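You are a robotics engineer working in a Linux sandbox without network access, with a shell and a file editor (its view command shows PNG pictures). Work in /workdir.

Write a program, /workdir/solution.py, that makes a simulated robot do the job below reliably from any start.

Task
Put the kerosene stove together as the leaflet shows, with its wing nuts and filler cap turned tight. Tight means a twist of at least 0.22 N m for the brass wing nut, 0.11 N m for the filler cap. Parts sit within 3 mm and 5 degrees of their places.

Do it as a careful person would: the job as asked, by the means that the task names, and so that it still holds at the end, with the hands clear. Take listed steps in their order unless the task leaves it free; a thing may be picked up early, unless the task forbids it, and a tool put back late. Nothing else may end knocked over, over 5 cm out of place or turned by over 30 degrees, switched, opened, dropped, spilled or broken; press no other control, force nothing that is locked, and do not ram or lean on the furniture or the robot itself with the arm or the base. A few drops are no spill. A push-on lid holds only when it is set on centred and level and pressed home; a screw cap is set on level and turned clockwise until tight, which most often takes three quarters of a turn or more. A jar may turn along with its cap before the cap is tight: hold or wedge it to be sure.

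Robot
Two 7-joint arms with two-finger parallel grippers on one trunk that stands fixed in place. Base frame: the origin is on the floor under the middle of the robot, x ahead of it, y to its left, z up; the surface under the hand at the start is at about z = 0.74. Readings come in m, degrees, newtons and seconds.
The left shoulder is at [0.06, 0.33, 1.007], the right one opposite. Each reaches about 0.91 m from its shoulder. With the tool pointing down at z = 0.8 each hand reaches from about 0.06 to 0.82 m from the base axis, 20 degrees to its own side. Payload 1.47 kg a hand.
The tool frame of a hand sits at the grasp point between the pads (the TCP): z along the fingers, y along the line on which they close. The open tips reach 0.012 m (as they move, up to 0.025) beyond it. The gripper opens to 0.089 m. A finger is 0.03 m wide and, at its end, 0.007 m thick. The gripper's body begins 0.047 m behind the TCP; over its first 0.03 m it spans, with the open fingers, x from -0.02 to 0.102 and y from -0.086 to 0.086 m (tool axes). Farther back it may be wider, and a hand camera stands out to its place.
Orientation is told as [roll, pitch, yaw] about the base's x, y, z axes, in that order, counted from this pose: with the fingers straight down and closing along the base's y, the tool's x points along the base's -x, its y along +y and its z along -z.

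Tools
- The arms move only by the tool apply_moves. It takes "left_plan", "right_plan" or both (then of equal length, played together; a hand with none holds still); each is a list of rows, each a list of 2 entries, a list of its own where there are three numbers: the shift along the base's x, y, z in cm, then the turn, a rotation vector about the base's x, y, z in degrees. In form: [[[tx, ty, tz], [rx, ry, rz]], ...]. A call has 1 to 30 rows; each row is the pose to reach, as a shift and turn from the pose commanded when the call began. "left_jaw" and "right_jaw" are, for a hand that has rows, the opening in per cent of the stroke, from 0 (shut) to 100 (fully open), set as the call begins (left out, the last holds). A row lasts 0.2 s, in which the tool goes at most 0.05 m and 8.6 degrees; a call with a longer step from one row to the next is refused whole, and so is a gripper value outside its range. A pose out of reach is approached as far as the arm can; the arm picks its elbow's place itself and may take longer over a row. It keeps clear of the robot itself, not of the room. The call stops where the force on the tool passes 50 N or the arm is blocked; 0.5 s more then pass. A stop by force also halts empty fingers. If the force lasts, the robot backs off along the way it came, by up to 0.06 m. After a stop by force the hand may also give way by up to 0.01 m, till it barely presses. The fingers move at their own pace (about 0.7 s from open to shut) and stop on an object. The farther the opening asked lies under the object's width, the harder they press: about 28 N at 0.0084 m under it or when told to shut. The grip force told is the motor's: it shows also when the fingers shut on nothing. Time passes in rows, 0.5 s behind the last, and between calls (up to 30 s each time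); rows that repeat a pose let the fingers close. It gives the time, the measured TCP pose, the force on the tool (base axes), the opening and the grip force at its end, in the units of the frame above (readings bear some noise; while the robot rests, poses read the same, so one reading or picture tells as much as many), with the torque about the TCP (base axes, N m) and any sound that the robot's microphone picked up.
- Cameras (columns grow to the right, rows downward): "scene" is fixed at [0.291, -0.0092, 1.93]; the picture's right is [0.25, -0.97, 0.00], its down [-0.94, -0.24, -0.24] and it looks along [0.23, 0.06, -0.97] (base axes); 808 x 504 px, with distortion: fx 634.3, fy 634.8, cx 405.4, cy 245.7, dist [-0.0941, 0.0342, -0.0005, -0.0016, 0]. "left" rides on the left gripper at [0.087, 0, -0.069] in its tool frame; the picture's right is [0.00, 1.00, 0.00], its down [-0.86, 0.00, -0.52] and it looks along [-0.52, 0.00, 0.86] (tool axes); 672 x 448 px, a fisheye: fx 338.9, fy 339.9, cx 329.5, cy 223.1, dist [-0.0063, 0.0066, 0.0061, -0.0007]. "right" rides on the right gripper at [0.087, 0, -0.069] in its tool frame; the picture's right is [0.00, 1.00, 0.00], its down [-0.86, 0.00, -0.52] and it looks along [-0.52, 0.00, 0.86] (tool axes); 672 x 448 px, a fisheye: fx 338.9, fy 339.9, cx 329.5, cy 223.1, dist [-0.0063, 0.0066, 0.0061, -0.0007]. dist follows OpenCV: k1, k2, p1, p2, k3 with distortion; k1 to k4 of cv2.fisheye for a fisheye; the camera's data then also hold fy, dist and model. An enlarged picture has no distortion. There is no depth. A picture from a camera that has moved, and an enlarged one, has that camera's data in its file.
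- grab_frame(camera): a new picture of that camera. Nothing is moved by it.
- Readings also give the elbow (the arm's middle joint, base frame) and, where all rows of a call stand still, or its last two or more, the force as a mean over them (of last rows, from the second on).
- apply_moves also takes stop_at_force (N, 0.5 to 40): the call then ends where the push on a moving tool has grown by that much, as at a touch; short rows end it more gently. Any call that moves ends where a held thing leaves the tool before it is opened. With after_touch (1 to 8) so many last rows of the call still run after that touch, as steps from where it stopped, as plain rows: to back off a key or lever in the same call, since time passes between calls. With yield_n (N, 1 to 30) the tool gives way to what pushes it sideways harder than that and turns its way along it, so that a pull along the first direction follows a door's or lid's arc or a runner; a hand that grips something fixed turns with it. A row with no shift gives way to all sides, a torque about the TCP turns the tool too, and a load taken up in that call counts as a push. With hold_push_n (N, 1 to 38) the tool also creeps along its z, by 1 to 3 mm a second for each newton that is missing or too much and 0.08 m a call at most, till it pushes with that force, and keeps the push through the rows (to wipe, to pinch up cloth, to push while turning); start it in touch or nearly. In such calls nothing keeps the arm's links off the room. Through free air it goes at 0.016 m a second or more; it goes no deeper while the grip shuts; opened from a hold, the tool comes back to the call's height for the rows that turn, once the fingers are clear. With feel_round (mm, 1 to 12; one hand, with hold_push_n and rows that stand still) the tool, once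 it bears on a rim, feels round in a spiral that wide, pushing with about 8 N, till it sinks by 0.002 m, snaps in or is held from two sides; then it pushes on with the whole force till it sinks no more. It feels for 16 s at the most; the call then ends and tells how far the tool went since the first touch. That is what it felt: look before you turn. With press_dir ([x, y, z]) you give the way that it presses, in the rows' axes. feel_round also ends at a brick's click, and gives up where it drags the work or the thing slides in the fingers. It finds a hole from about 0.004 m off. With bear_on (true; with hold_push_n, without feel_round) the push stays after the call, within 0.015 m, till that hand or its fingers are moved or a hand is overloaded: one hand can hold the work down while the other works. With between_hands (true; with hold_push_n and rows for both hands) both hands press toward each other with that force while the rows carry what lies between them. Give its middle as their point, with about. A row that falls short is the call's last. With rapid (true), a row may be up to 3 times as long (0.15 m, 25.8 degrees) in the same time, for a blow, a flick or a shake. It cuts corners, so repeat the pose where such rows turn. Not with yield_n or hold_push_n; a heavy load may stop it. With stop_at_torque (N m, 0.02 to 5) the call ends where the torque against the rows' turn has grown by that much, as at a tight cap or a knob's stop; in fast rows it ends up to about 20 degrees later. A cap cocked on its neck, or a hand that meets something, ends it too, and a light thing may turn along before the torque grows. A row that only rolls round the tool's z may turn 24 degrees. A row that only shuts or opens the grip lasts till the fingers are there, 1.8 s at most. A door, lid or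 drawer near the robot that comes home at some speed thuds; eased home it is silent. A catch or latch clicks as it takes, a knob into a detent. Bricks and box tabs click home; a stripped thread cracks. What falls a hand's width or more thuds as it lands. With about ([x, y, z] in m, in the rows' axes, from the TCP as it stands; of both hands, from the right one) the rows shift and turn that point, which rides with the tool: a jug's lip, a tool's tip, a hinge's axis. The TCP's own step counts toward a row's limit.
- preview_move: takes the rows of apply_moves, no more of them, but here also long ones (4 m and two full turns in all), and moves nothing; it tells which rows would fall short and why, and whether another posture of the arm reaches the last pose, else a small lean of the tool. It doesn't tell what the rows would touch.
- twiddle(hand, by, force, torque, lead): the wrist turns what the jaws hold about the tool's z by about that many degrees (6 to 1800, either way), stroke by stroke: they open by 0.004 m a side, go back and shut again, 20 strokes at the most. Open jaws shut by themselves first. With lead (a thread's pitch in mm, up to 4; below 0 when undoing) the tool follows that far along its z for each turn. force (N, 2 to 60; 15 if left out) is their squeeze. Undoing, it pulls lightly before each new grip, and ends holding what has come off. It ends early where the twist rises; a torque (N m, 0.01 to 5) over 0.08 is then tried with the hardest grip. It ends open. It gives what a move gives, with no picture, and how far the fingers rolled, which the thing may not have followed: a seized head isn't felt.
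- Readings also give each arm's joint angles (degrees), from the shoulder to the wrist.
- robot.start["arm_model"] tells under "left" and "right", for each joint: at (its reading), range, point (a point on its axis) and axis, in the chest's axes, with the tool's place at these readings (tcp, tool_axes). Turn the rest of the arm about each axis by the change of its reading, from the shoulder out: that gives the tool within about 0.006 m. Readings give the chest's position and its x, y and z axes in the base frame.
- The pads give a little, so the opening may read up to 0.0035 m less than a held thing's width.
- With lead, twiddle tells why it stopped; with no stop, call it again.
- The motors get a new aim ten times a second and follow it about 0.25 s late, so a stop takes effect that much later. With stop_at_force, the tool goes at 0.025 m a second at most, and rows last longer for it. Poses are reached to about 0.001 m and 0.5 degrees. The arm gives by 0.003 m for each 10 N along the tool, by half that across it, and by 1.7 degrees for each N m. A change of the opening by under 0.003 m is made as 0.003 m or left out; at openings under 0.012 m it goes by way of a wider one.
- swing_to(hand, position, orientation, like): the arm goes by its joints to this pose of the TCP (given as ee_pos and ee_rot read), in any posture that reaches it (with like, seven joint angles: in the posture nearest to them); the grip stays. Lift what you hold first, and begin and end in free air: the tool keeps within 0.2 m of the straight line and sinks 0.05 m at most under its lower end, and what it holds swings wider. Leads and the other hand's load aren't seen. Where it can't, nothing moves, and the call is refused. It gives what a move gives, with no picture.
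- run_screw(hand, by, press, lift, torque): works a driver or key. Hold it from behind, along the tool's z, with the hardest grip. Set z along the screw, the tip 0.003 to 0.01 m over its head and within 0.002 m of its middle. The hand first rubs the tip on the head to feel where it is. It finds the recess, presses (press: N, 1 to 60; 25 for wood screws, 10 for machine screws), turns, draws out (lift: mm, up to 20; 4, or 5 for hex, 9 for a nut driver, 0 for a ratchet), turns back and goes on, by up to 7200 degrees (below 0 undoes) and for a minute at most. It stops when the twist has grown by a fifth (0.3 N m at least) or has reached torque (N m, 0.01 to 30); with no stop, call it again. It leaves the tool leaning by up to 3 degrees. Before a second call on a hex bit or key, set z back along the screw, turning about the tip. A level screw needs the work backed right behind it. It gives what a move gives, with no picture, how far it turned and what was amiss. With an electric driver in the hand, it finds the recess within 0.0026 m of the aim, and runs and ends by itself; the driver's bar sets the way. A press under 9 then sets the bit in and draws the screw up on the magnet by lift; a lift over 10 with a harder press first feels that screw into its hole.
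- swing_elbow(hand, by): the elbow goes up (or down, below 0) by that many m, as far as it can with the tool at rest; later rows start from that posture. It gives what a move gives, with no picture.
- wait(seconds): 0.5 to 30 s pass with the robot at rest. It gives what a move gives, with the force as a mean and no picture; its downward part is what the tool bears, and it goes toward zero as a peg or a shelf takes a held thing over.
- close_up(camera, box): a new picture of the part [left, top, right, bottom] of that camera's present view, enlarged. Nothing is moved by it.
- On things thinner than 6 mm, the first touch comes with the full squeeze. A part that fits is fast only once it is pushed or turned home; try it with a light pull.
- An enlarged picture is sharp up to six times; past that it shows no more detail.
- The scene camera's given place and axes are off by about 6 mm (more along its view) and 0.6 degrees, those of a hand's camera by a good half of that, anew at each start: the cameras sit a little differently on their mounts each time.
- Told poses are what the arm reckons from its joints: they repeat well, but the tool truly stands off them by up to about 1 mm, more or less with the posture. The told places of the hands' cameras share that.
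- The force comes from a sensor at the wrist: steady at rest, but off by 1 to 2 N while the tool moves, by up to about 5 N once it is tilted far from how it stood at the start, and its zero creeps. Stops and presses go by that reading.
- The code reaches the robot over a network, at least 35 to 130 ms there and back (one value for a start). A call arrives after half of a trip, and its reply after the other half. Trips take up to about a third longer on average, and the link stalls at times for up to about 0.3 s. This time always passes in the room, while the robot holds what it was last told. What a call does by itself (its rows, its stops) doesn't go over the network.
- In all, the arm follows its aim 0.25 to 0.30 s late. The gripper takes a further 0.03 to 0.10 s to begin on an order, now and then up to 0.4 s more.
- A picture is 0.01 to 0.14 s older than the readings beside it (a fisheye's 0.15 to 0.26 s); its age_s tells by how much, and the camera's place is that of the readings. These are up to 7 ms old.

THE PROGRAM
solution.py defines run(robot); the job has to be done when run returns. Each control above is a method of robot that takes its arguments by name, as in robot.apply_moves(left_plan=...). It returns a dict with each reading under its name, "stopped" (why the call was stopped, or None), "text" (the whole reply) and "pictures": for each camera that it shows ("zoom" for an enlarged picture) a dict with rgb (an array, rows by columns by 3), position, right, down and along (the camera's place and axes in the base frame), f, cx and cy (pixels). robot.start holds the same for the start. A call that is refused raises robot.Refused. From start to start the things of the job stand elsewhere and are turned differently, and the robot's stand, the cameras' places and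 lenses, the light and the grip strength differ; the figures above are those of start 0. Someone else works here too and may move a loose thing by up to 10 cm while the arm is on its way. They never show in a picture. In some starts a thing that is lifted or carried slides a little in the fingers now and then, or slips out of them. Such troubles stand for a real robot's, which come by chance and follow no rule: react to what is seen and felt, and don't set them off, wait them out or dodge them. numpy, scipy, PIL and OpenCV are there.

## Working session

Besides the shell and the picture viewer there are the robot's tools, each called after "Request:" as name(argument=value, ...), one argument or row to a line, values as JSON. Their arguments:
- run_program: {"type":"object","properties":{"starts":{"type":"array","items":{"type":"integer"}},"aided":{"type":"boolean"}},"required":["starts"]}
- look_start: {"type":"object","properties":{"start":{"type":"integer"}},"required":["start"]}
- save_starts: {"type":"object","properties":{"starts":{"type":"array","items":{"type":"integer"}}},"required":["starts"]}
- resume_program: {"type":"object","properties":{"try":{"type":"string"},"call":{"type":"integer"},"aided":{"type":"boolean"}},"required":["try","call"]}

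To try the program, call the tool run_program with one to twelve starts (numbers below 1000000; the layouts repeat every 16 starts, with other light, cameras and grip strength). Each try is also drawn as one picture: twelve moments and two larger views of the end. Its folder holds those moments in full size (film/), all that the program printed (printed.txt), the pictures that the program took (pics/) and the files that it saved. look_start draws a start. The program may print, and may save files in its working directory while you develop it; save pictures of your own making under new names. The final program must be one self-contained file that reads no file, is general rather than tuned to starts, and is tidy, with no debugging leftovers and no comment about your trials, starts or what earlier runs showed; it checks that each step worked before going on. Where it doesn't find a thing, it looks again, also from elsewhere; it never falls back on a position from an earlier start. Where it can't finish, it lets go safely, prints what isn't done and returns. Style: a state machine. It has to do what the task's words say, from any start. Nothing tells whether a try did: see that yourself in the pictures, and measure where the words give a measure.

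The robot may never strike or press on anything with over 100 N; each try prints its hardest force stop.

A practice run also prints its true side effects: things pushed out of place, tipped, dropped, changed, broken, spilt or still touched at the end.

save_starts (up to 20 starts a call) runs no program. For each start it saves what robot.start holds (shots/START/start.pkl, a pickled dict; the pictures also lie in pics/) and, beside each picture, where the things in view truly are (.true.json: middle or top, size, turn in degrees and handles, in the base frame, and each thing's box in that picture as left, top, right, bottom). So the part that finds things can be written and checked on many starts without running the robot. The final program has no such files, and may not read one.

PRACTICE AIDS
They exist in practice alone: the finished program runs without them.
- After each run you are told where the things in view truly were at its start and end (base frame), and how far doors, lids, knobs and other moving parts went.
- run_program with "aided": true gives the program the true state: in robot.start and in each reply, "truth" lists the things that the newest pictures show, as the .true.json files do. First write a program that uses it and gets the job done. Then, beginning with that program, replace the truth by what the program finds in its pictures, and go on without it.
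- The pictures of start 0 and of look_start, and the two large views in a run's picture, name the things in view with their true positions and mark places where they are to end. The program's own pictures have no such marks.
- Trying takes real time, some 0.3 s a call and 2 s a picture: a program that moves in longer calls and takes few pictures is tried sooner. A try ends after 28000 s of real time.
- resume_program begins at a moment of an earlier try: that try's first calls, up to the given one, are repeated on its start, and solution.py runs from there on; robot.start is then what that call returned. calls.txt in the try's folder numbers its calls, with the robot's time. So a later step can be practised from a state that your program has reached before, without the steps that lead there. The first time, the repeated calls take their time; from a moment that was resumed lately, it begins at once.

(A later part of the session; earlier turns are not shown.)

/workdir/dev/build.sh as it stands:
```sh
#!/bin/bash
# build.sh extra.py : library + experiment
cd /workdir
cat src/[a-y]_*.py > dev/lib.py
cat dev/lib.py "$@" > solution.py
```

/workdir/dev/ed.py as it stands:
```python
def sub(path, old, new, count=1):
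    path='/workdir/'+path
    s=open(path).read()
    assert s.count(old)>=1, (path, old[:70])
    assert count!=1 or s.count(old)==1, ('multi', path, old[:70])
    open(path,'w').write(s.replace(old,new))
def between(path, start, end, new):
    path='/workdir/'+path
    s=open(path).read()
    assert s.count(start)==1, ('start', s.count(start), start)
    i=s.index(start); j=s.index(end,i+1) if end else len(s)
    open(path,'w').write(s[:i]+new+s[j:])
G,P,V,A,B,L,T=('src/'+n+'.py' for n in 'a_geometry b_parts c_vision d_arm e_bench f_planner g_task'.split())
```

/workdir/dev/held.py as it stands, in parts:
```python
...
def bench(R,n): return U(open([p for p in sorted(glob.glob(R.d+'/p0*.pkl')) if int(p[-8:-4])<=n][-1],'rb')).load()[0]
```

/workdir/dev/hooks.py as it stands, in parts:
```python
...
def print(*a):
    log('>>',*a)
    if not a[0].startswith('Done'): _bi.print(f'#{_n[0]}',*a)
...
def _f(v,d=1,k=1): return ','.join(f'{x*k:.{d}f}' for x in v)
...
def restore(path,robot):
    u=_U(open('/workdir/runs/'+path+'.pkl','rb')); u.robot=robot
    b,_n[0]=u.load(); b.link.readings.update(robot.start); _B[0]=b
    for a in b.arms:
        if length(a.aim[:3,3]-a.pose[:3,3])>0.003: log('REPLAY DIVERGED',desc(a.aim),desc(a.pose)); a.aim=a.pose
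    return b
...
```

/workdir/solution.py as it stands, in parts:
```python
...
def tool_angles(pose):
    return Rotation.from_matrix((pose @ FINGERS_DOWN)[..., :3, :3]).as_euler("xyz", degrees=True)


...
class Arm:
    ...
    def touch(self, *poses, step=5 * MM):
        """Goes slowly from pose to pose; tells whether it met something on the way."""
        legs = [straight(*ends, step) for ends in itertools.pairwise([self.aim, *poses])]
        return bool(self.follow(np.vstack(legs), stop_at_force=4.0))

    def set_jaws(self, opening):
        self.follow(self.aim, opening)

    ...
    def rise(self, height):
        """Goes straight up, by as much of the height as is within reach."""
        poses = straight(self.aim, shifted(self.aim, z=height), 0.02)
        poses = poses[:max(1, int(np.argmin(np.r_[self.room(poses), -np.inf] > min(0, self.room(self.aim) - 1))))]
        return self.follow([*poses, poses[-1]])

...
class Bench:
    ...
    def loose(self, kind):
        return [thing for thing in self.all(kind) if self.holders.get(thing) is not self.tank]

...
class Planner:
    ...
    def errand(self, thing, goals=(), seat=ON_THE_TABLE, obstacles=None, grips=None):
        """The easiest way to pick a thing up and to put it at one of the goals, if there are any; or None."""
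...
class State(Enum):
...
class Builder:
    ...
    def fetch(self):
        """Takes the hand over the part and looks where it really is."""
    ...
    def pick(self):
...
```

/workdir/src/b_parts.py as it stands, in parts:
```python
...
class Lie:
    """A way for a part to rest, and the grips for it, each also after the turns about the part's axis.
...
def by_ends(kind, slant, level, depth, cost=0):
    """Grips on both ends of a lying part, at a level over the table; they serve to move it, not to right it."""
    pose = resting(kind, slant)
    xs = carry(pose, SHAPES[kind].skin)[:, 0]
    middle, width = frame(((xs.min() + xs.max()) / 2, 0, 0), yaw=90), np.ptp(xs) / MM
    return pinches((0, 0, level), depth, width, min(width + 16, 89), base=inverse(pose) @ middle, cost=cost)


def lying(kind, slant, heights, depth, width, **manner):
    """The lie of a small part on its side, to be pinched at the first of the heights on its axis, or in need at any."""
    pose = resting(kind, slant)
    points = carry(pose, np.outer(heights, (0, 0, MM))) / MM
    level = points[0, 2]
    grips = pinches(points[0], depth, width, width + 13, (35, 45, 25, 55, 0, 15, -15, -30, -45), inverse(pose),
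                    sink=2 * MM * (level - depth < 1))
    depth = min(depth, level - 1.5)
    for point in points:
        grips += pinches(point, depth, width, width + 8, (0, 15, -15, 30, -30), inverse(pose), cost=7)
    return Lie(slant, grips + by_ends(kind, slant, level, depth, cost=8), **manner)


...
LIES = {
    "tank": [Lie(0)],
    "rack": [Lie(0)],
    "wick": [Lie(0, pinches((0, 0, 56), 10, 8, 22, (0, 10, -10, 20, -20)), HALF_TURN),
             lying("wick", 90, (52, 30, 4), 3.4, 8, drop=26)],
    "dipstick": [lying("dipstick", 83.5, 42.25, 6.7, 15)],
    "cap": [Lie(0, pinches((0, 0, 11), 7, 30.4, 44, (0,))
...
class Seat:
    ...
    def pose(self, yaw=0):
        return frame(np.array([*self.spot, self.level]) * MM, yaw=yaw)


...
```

```bash
cd /workdir && for r in 031_start44 047_start89 047_start94 054_start139; do echo "--- $r"; grep -B5 -A3 "the force on the tool pass" runs/$r/log.txt | grep -v "^  " | cut -c1-150 | head -12; done; grep -l -E "jaw=0 P[0-9.,-]*772\.[15] R[-0-9.]*,(20\.[01]|-29\.8),.* w(31\.5|30\.0|21\.6)" runs/*/log.txt; sed -n 44,130p src/f_planner.py
```

```text
--- 031_start44
#417 t694 l14 jaw=100 P739.3,269.6,1099.6 R-0.8,30.1,174.7 F0.0,0.6,-0.5 T-0.09,-0.08,-0.08 w88.8/0  | q 48,28,-57,82,32,53,-17
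#419 t697 l12 jaw=100 P522.9,-85.9,1100.0 R-0.8,25.2,137.4 F0.8,-0.2,-0.3 T-0.01,0.06,-0.05 w88.8/0  | q 86,13,-50,93,13,53,-8
#421 t699 l9 jaw=100 P357.0,159.8,1099.4 R-0.6,5.2,149.7 F0.4,0.1,0.4 T-0.04,0.02,-0.02 w88.8/0  | q 80,-39,-34,123,-23,86,22
#423 t702 l10  P349.5,445.3,1159.8 R-0.5,0.0,-158.4 F-0.1,0.1,0.6 T-0.03,-0.04,-0.01 w88.8/0  | q 54,-48,-39,109,-30,109,37
#424 t704 r5 jaw=100 P354.5,-536.6,1099.6 R0.0,4.5,144.6 F0.0,0.2,-0.1 T-0.03,0.03,-0.02 w88.8/0  | q 34,-44,-44,119,-32,91,31
#426 t706 r8 jaw=100 P524.3,-591.8,1100.0 R3.0,21.4,147.1 F-0.1,0.8,-0.5 T-0.14,0.01,-0.04 w88.8/0 the force on the tool pass | q 56,-24,-70,107,-35,6
>> Setback: the right hand was stopped on its way (stopped in row 7 (right hand): the force on the tool passed its limit at 55 N (the readings are fro
== recover plate real 876
#427 t707 r1 jaw=100 P524.4,-590.2,1099.7 R2.3,21.1,147.7 F0.2,3.9,0.1 T-0.41,0.05,-0.20 w88.8/0  | q 56,-24,-70,107,-34,64,27
#428 t708 r5  P524.1,-590.2,1159.1 R2.0,21.3,147.2 F-0.7,4.9,-2.6 T-0.33,-0.16,-0.35 w88.3/0  | q 58,-22,-70,97,-31,72,24
--
#439 t730 l18 jaw=100 P522.6,-85.5,1100.2 R-0.6,25.1,137.5 F0.6,0.1,-0.2 T-0.04,0.04,-0.06 w88.8/0  | q 97,18,-64,93,21,55,-13
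--- 047_start89
#222 t550 l12 jaw=100 P520.3,-85.6,1100.2 R0.0,24.9,137.8 F0.2,-0.1,0.3 T0.04,0.03,-0.01 w88.9/0  | q 6,11,40,93,-10,53,6
#224 t553 l9 jaw=100 P354.1,159.8,1100.6 R0.1,5.2,149.8 F-0.3,-0.1,0.1 T0.03,-0.04,-0.01 w88.9/0  | q -4,-35,23,124,14,83,-15
#226 t556 l10  P347.9,446.4,1160.1 R0.3,-0.1,-158.0 F0.2,-0.6,0.1 T0.10,0.03,0.00 w88.9/0  | q -26,-29,2,112,1,97,-2
#227 t558 rswing_to  P370.7,-329.9,1159.7 R-0.1,0.0,-179.8 F-0.1,0.6,-0.5 T-0.07,0.00,-0.02 w88.9/0  | q -0,-29,0,112,0,97,-0
#228 t560 r8 jaw=100 P354.6,-536.3,1099.8 R0.0,5.1,145.1 F-0.1,0.6,0.1 T-0.08,-0.02,-0.01 w88.9/0  | q -15,-28,-15,122,-8,80,7
#230 t561 r8 jaw=100 P453.0,-582.3,1100.1 R0.1,13.3,146.8 F-0.5,0.5,-0.1 T-0.07,-0.07,-0.01 w88.9/0 the force on the tool pass | q -13,-14,-17,113,-5,
>> Setback: the right hand was stopped on its way (stopped in row 5 (right hand): the force on the tool passed its limit at 50 N (the readings are fro
== recover plate real 610
#231 t562 r1 jaw=100 P452.9,-582.1,1099.9 R0.0,13.2,146.9 F-0.7,0.7,-0.2 T-0.10,-0.10,-0.01 w88.9/0  | q -13,-14,-17,113,-5,67,4
#232 t564 r5  P452.9,-582.1,1160.0 R0.0,13.3,146.9 F-0.6,0.7,-0.8 T-0.12,-0.11,-0.02 w88.9/0  | q -13,-12,-17,101,-4,77,4
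--
#265 t615 l12 jaw=100 P520.7,-85.0,1100.3 R0.0,25.0,138.0 F-0.1,-0.2,0.2 T0.04,0.00,0.00 w88.9/0  | q 28,9,16,94,-3,53,2
--- 047_start94
#250 t575 l12 jaw=100 P520.2,-85.2,1100.2 R0.0,25.2,138.0 F0.0,1.3,0.1 T-0.14,-0.01,-0.06 w89.0/0  | q 25,9,19,94,-4,52,3
#252 t577 l9 jaw=100 P353.8,160.6,1099.8 R0.0,5.2,150.1 F0.0,0.2,0.0 T-0.01,-0.02,0.00 w89.0/0  | q 18,-31,9,125,5,81,-5
#254 t580 l10  P347.2,446.7,1160.0 R0.2,-0.2,-158.2 F0.2,0.0,0.1 T0.04,0.01,0.00 w89.0/0  | q -4,-30,-12,112,-6,98,6
#255 t582 rswing_to  P370.0,-329.9,1159.7 R0.1,0.1,179.9 F-0.2,-0.7,-0.2 T0.11,0.00,-0.01 w41.9/0  | q -0,-29,0,112,0,97,0
#256 t584 r8 jaw=100 P354.6,-537.0,1099.4 R0.0,4.9,145.0 F-0.2,-0.4,0.0 T0.07,-0.01,0.01 w89.0/0  | q -15,-28,-15,122,-8,81,7
#258 t586 r8 jaw=100 P494.5,-588.8,1102.4 R1.2,18.8,145.7 F-0.1,0.1,-0.2 T0.01,0.00,0.01 w89.0/0 the force on the tool pass | q -13,-10,-16,111,-7,60,
>> Setback: the right hand was stopped on its way (stopped in row 6 (right hand): the force on the tool passed its limit at 50 N (the readings are fro
== recover plate real 620
#259 t587 r1 jaw=100 P495.1,-588.4,1102.4 R0.9,18.8,146.0 F-0.6,2.1,-0.4 T-0.08,-0.05,-0.16 w89.0/0  | q -13,-10,-16,111,-6,60,8
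#260 t588 r5  P494.3,-588.4,1161.3 R0.8,18.9,145.7 F-1.3,3.1,-1.7 T-0.08,-0.18,-0.27 w88.3/0  | q -12,-9,-16,100,-5,69,7
--
#293 t638 l12 jaw=100 P520.2,-85.5,1099.9 R-0.2,25.1,138.0 F0.1,1.4,0.0 T-0.17,0.00,-0.08 w89.0/0  | q 28,9,16,94,-4,53,2
--- 054_start139
#89 t244 r7  P527.9,174.2,862.2 R0.0,0.2,-165.6 F-0.4,0.1,0.0 T-0.01,-0.05,-0.01 w14.3/28  | q 44,52,5,57,-5,71,35
== aim wick real 598
#90 t247 r13  P712.7,-55.3,861.9 R0.1,0.3,-179.6 F-0.4,0.1,0.0 T-0.02,-0.06,-0.01 w14.3/28  | q 23,60,0,43,-0,77,22
== insert wick real 603
#92 t250 r6  P714.5,-57.8,790.6 R-1.0,0.1,-179.5 F-0.3,-0.9,0.3 T0.07,-0.07,-0.02 w14.3/27 the force on the tool pass | q 22,63,0,49,0,67,22
>> Setback: the right hand was stopped while lining up.
== recover wick real 606
#93 t251 r5  P712.7,-54.5,849.0 R-1.0,0.0,-179.3 F-0.5,0.3,-0.3 T-0.04,-0.07,-0.01 w14.3/28  | q 22,60,1,45,0,75,22
== aim wick real 608
#94 t252 r2  P712.3,-51.8,860.7 R-0.1,0.3,-179.2 F-0.6,0.2,-0.3 T-0.03,-0.09,-0.01 w14.3/28  | q 23,60,0,42,-0,77,22
== insert wick real 610
#96 t254 r6  P712.4,-51.5,791.4 R-0.3,0.3,-179.3 F-0.5,0.4,-0.4 T-0.06,-0.07,-0.01 w14.3/28 the force on the tool pass | q 23,63,0,49,-0,68,22
runs/045_start81/log.txt
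runs/046_start97/log.txt
    def effort(self, arm, poses, opening, lift, obstacles, steepest=STEEPEST):
        """What speaks against each pose of the hand and the way straight up from it: infinite where it can't be."""
        leans = tilt(poses)
        room = np.minimum(arm.room(poses), arm.room(shifted(poses, z=lift))) * (leans < steepest)
        efforts = np.where(room > 0, np.maximum(0, 25 - room) / 10 + np.maximum(0, leans - 35) / 4, np.inf)
        gaps = np.where(room > 0, ROOMY, 0)
        for height in (0, 0.025, 0.05, 0.08, 0.11, 0.14, 0.17, 0.2):
            free = gaps > MM
            if free.any():
                raised = shifted(poses[free], z=height)
                gaps[free] = np.minimum(gaps[free], self.bench.clearance(arm, raised, opening, obstacles))
        return efforts + np.where(gaps > MM, np.maximum(0, 8 * MM - gaps) / (4 * MM), np.inf)

    def effort_in_sight(self, arm, poses, opening, lift, obstacles):
        """The effort, and more where the camera of the lifted hand can't see its fingertips or their place below."""
        lifted = shifted(poses, z=lift)
        tips = carry(np.array([poses, lifted]), np.array([(0, -6, 15), (0, 6, 15)]) * MM)
        eyes = np.broadcast_to((lifted @ CAMERA)[:, None, :3, 3], tips.shape)
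        blind = hidden(tips.reshape(-1, 3), eyes.reshape(-1, 3), obstacles).reshape(tips.shape[:3]).mean((0, 2))
        return self.effort(arm, poses, opening, lift, obstacles) + 2.5 * blind

    def doubt(self, thing, arm, holds):
        """What speaks against each hold because the hand has failed on the thing, the more so with a like hold.

        A pose that the hand has twice been kept from isn't tried again.
        """
        steps = [step_between(pose, thing.pose @ holds) for pose in self.blocked[arm]]
        barred = sum((length(shifts) < 0.02) & (length(turns) < 25) for shifts, turns in steps) >= 2
        return np.where(barred, np.inf, sum(0.3 + 1.5 * (length(step_between(failed.grip.pose, holds)[1]) < 25)
                                            for failed in self.failures if failed.thing is thing and failed.arm is arm))

    def errand(self, thing, goals=(), seat=ON_THE_TABLE, obstacles=None, grips=None):
        """The easiest way to pick a thing up and to put it at one of the goals, if there are any; or None."""
        grips, turns = (grips, [0]) if grips else (lie_of(thing).grips, lie_of(thing).turns)
        if obstacles is None:
            obstacles = self.bench.others(thing, *self.bench.contents(thing))
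        best = Errand(thing, None, None, None, seat, np.inf)
        for grip, arm in itertools.product(grips, self.arms):
            holds = frame(yaw=np.array(turns)) @ grip.pose
            if best.effort <= grip.cost or (len(goals) and tilt(goals[0] @ holds).min() > STEEPEST):
                continue
            efforts = (grip.cost + self.doubt(thing, arm, holds)
                       + self.effort_in_sight(arm, thing.pose @ holds, grip.opening, grip.lift, obstacles))
            known, options = {}, []
            for index in np.argsort(efforts):
                if efforts[index] >= min([best.effort] + [option.effort + 0.5 for option in options]):
                    break
                there = [0.0]
                if len(goals):
                    poses = shifted(goals @ holds[index], z=seat.rest)
                    keys = [tuple(np.round(pose, 4).flat) for pose in poses]
                    if any(key not in known for key in keys):
                        lift = seat.hover * MM - seat.rest
                        known.update(zip(keys, self.effort_in_sight(arm, poses, grip.release, lift, obstacles)))
                    there = [known[key] for key in keys]
                goal = goals[np.argmin(there)] if len(goals) else None
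                options.append(Errand(thing, arm, grip.turned(turns[index]), goal, seat, efforts[index] + min(there)))
            options.sort(key=lambda option: option.effort)
            better = [option for option in options[:2] if option.effort < best.effort]
            best = next((option for option in better if not len(goals) or self.has_paths(option, obstacles)), best)
        return best if best.arm else None

    def has_paths(self, errand, obstacles):
        arm, grip = errand.arm, errand.grip
        load = Load(errand.thing, inverse(grip.pose), grip)
        obstacles = obstacles + [other.hand(other.rest_pose, STROKE) for other in self.arms if other is not arm]
        above = shifted(errand.thing.pose @ grip.pose, z=grip.lift)
        there = shifted(errand.goal @ grip.pose, z=errand.seat.hover * MM)
        legs = [(arm.rest_pose, above, grip.opening, None)]
        if not grip.draws:
            legs.append((above, there, grip.width, load))
        return all(self.bench.route(arm, np.array(ends), opening, obstacles, held) is not None
                   for *ends, opening, held in legs)

    def onward(self, thing, seat, obstacles=None):
        """The errand that takes a thing to the seat or, if it has fallen over, sets it on its foot; or None."""
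        lie = lie_of(thing)
        obstacles = self.bench.others(thing) if obstacles is None else obstacles
        if lie.righted:
            goals = thing.spot @ frame((0, 0, 2 * MM), yaw=np.arange(0, 360, 30)) @ resting(thing.kind, lie.righted)
            roomy = all(other.distance(carry(goals[::3], thing.shape.skin)).min() > 4 * MM for other in obstacles)
            return self.errand(thing, goals, obstacles=obstacles) if roomy else None
        if lie.drop:
            seat = replace(seat, drop=lie.drop, inside=lie.drop + 3.5)
        return self.errand(thing, self.bench.tank.pose @ seat.pose(np.array(seat.yaws)), seat, obstacles)

    def next_errand(self, seat):
```

```bash
cd /workdir/dev && python3 - <<'E'
from ed import *
sub('src/b_parts.py','''def lying(kind, slant, heights, depth, width, **manner):
    """The lie of a small part on its side, to be pinched at the first of the heights on its axis, or in need at any."""
''','''def lying(kind, slant, heights, depth, width, low_end=np.inf, **manner):
    """The lie of a small part on its side, to be pinched at the first of the heights on its axis, or in need at any.

    Fingers that take it by its ends have to get down to the level of its low end, lest they ride over it.
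    """
''')
sub('src/b_parts.py','''    return Lie(slant, grips + by_ends(kind, slant, level, depth, cost=8), **manner)
''','''    level = min(level, low_end)
    return Lie(slant, grips + by_ends(kind, slant, level, min(depth, level - 1.5), cost=8), **manner)
''')
sub('src/b_parts.py','lying("dipstick", 83.5, 42.25, 6.7, 15)','lying("dipstick", 83.5, 42.25, 6.7, 15, low_end=3.2)')
E
cd /workdir; ls runs/068_start184/p01*.pkl; cat > dev/exp_ends.py <<'E'

def run(robot):
    b=restore('068_start184/p0184',robot)
    done=set()
    for g in LIES['dipstick'][0].grips:
        if g.width<0.045: continue
        thing=b.bench.loose('dipstick')[0]
        e=b.planner.errand(thing,grips=[g])
        if not e: continue
        key=tuple(np.round(g.pose[:3,2],2))
        if key in done: continue
        done.add(key)
        b.errand=e; e.goal=thing.pose
        try:
            s=b.fetch()
            if s is not State.PICK: _bi.print('replan'); continue
            low=thing.pose@e.grip.pose
            b.pick()
            _bi.print('ok',e.arm.side,_f(tool_angles(low),0),f'w {e.arm.opening*1000:.1f}')
            e.arm.touch(low)
        except Trouble as t:
            _bi.print('FAIL',e.arm.side,_f(tool_angles(e.arm.pose),0),t,f'w {e.arm.opening*1000:.1f}')
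        e.arm.load=None
        e.arm.set_jaws(g.opening); e.arm.rise(0.095)
E
dev/build.sh dev/hooks.py dev/exp_ends.py; python3 -c "import ast;ast.parse(open('solution.py').read())"
```

```text
runs/068_start184/p0116.pkl
runs/068_start184/p0134.pkl
runs/068_start184/p0151.pkl
runs/068_start184/p0169.pkl
runs/068_start184/p0184.pkl
```

Request:
resume_program(
  try="068_start184",
  call=184,
)

```text
start 184: the program ran to its end; ended at 580 s after 75 calls; force stops 0; side effects: none; picture: runs/070_start184/film.png
truly, at the start (base frame, m): stove tank middle [0.505, 0.015, 0.845], turned -89.0 degrees; stove wick middle [0.376, 0.421, 0.778], turned -81.0 degrees; stove wick middle [0.381, 0.39, 0.778], turned -81.0 degrees; stove wick middle [0.385, 0.358, 0.778], turned -81.0 degrees; stove wick middle [0.39, 0.327, 0.778], turned -81.0 degrees; stove wick middle [0.395, 0.295, 0.778], turned -81.0 degrees; stove wick middle [0.4, 0.263, 0.778], turned -81.0 degrees; fuel dipstick middle [0.332, 0.453, 0.746], turned 117.0 degrees; narrow flame sleeve middle [0.397, -0.494, 0.774], turned -129.0 degrees; flame spreader middle [0.617, -0.436, 0.754], turned -27.0 degrees; wide flame sleeve middle [0.408, -0.353, 0.779], turned -80.0 degrees; stove chimney middle [0.386, -0.186, 0.782], turned -89.0 degrees; stove top plate middle [0.617, 0.37, 0.746], turned -119.0 degrees; pan ring middle [0.594, -0.24, 0.76], turned -98.0 degrees; brass wing nut middle [0.342, -0.086, 0.749], turned -64.0 degrees; brass wing nut middle [0.314, 0.25, 0.749], turned 94.0 degrees
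truly, at the end (base frame, m): stove tank middle [0.505, 0.015, 0.845], turned -89.0 degrees; stove wick middle [0.506, -0.019, 0.83], turned 90.0 degrees; stove wick middle [0.535, -0.002, 0.83], turned 152.0 degrees; stove wick middle [0.534, 0.032, 0.83], turned 31.0 degrees; stove wick middle [0.505, 0.048, 0.83], turned -89.0 degrees; stove wick middle [0.476, 0.031, 0.83], turned 151.0 degrees; stove wick middle [0.476, -0.003, 0.83], turned 32.0 degrees; fuel dipstick middle [0.34, 0.179, 0.746], turned 27.0 degrees; narrow flame sleeve middle [0.397, -0.494, 0.774], turned -129.0 degrees; flame spreader middle [0.617, -0.436, 0.754], turned -27.0 degrees; wide flame sleeve middle [0.408, -0.353, 0.779], turned -80.0 degrees; stove chimney middle [0.386, -0.186, 0.782], turned -89.0 degrees; stove top plate middle [0.617, 0.37, 0.746], turned -119.0 degrees; pan ring middle [0.594, -0.24, 0.76], turned -98.0 degrees; brass wing nut middle [0.342, -0.086, 0.749], turned -64.0 degrees; brass wing nut middle [0.314, 0.25, 0.749], turned 94.0 degrees
ok left -0,-0,30 w 51.3
ok left 0,10,30 w 51.3
ok right 0,10,-151 w 51.3
ok left 0,20,30 w 51.3
ok left 0,20,-151 w 51.3
ok left 0,30,-151 w 51.3
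ok left 0,-30,-153 w 51.3
```

```bash
cd /workdir && dev/build.sh && md5sum solution.py && grep "jaw=0 " runs/070_start184/log.txt | cut -c1-130
```

```text
cfd719c2b740ce5723c3054515094f73  solution.py
#190 t428 l1 jaw=0 P337.9,181.9,764.2 R0.0,0.4,29.7 F0.1,0.1,0.5 T-0.02,0.02,0.00 w51.3/28  | q -5,-2,34,160,4,22,-126
#200 t447 l1 jaw=0 P332.3,178.5,765.9 R-0.3,10.1,29.7 F-0.3,-0.1,0.6 T0.01,-0.05,0.01 w51.3/27  | q -2,-0,28,156,17,31,-140
#213 t478 r1 jaw=0 P344.3,184.1,766.1 R-0.2,9.9,-151.4 F0.3,0.3,-0.1 T-0.06,0.02,0.00 w51.3/28  | q 48,35,15,108,-26,32,53
#225 t510 l1 jaw=0 P334.5,179.6,767.9 R0.0,20.1,29.7 F0.0,-0.5,0.3 T0.08,-0.02,-0.03 w51.3/28  | q 43,5,-22,149,26,42,-151
#235 t532 l1 jaw=0 P342.5,182.5,768.0 R0.3,20.0,-151.4 F0.3,0.6,0.4 T-0.12,0.08,-0.03 w51.3/28  | q -42,-21,88,167,13,9,63
#245 t552 l1 jaw=0 P340.5,180.0,768.9 R0.0,30.1,-151.5 F0.3,0.9,0.6 T-0.13,0.09,-0.07 w51.3/28  | q -3,-3,40,162,-74,26,135
#255 t571 l1 jaw=0 P339.6,179.4,768.8 R-0.1,-30.2,-153.1 F0.2,-0.5,0.2 T0.08,0.00,-0.05 w51.3/28  | q 29,12,-12,141,28,55,22
```

```bash
cd /workdir && cp solution.py bak/solution_071.py && cp -r src bak/src_071 && diff bak/solution_067.py solution.py; awk 'length>120' solution.py | wc -l; grep -n -E "open\(|imwrite|pickle|truth" solution.py; tail -8 solution.py
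```

```text
522,523c522,526
< def lying(kind, slant, heights, depth, width, **manner):
<     """The lie of a small part on its side, to be pinched at the first of the heights on its axis, or in need at any."""
---
> def lying(kind, slant, heights, depth, width, low_end=np.inf, **manner):
>     """The lie of a small part on its side, to be pinched at the first of the heights on its axis, or in need at any.
> 
>     Fingers that take it by its ends have to get down to the level of its low end, lest they ride over it.
>     """
532c535,536
<     return Lie(slant, grips + by_ends(kind, slant, level, depth, cost=8), **manner)
---
>     level = min(level, low_end)
>     return Lie(slant, grips + by_ends(kind, slant, level, min(depth, level - 1.5), cost=8), **manner)
546c550
<     "dipstick": [lying("dipstick", 83.5, 42.25, 6.7, 15)],
---
>     "dipstick": [lying("dipstick", 83.5, 42.25, 6.7, 15, low_end=3.2)],
0
        if load:
            arm.touch(shifted(arm.aim, z=TABLE - arm.aim[2, 3]))
            arm.set_jaws(load.grip.release)
            arm.rise(load.grip.lift)


def run(robot):
    Builder(robot).run()
```

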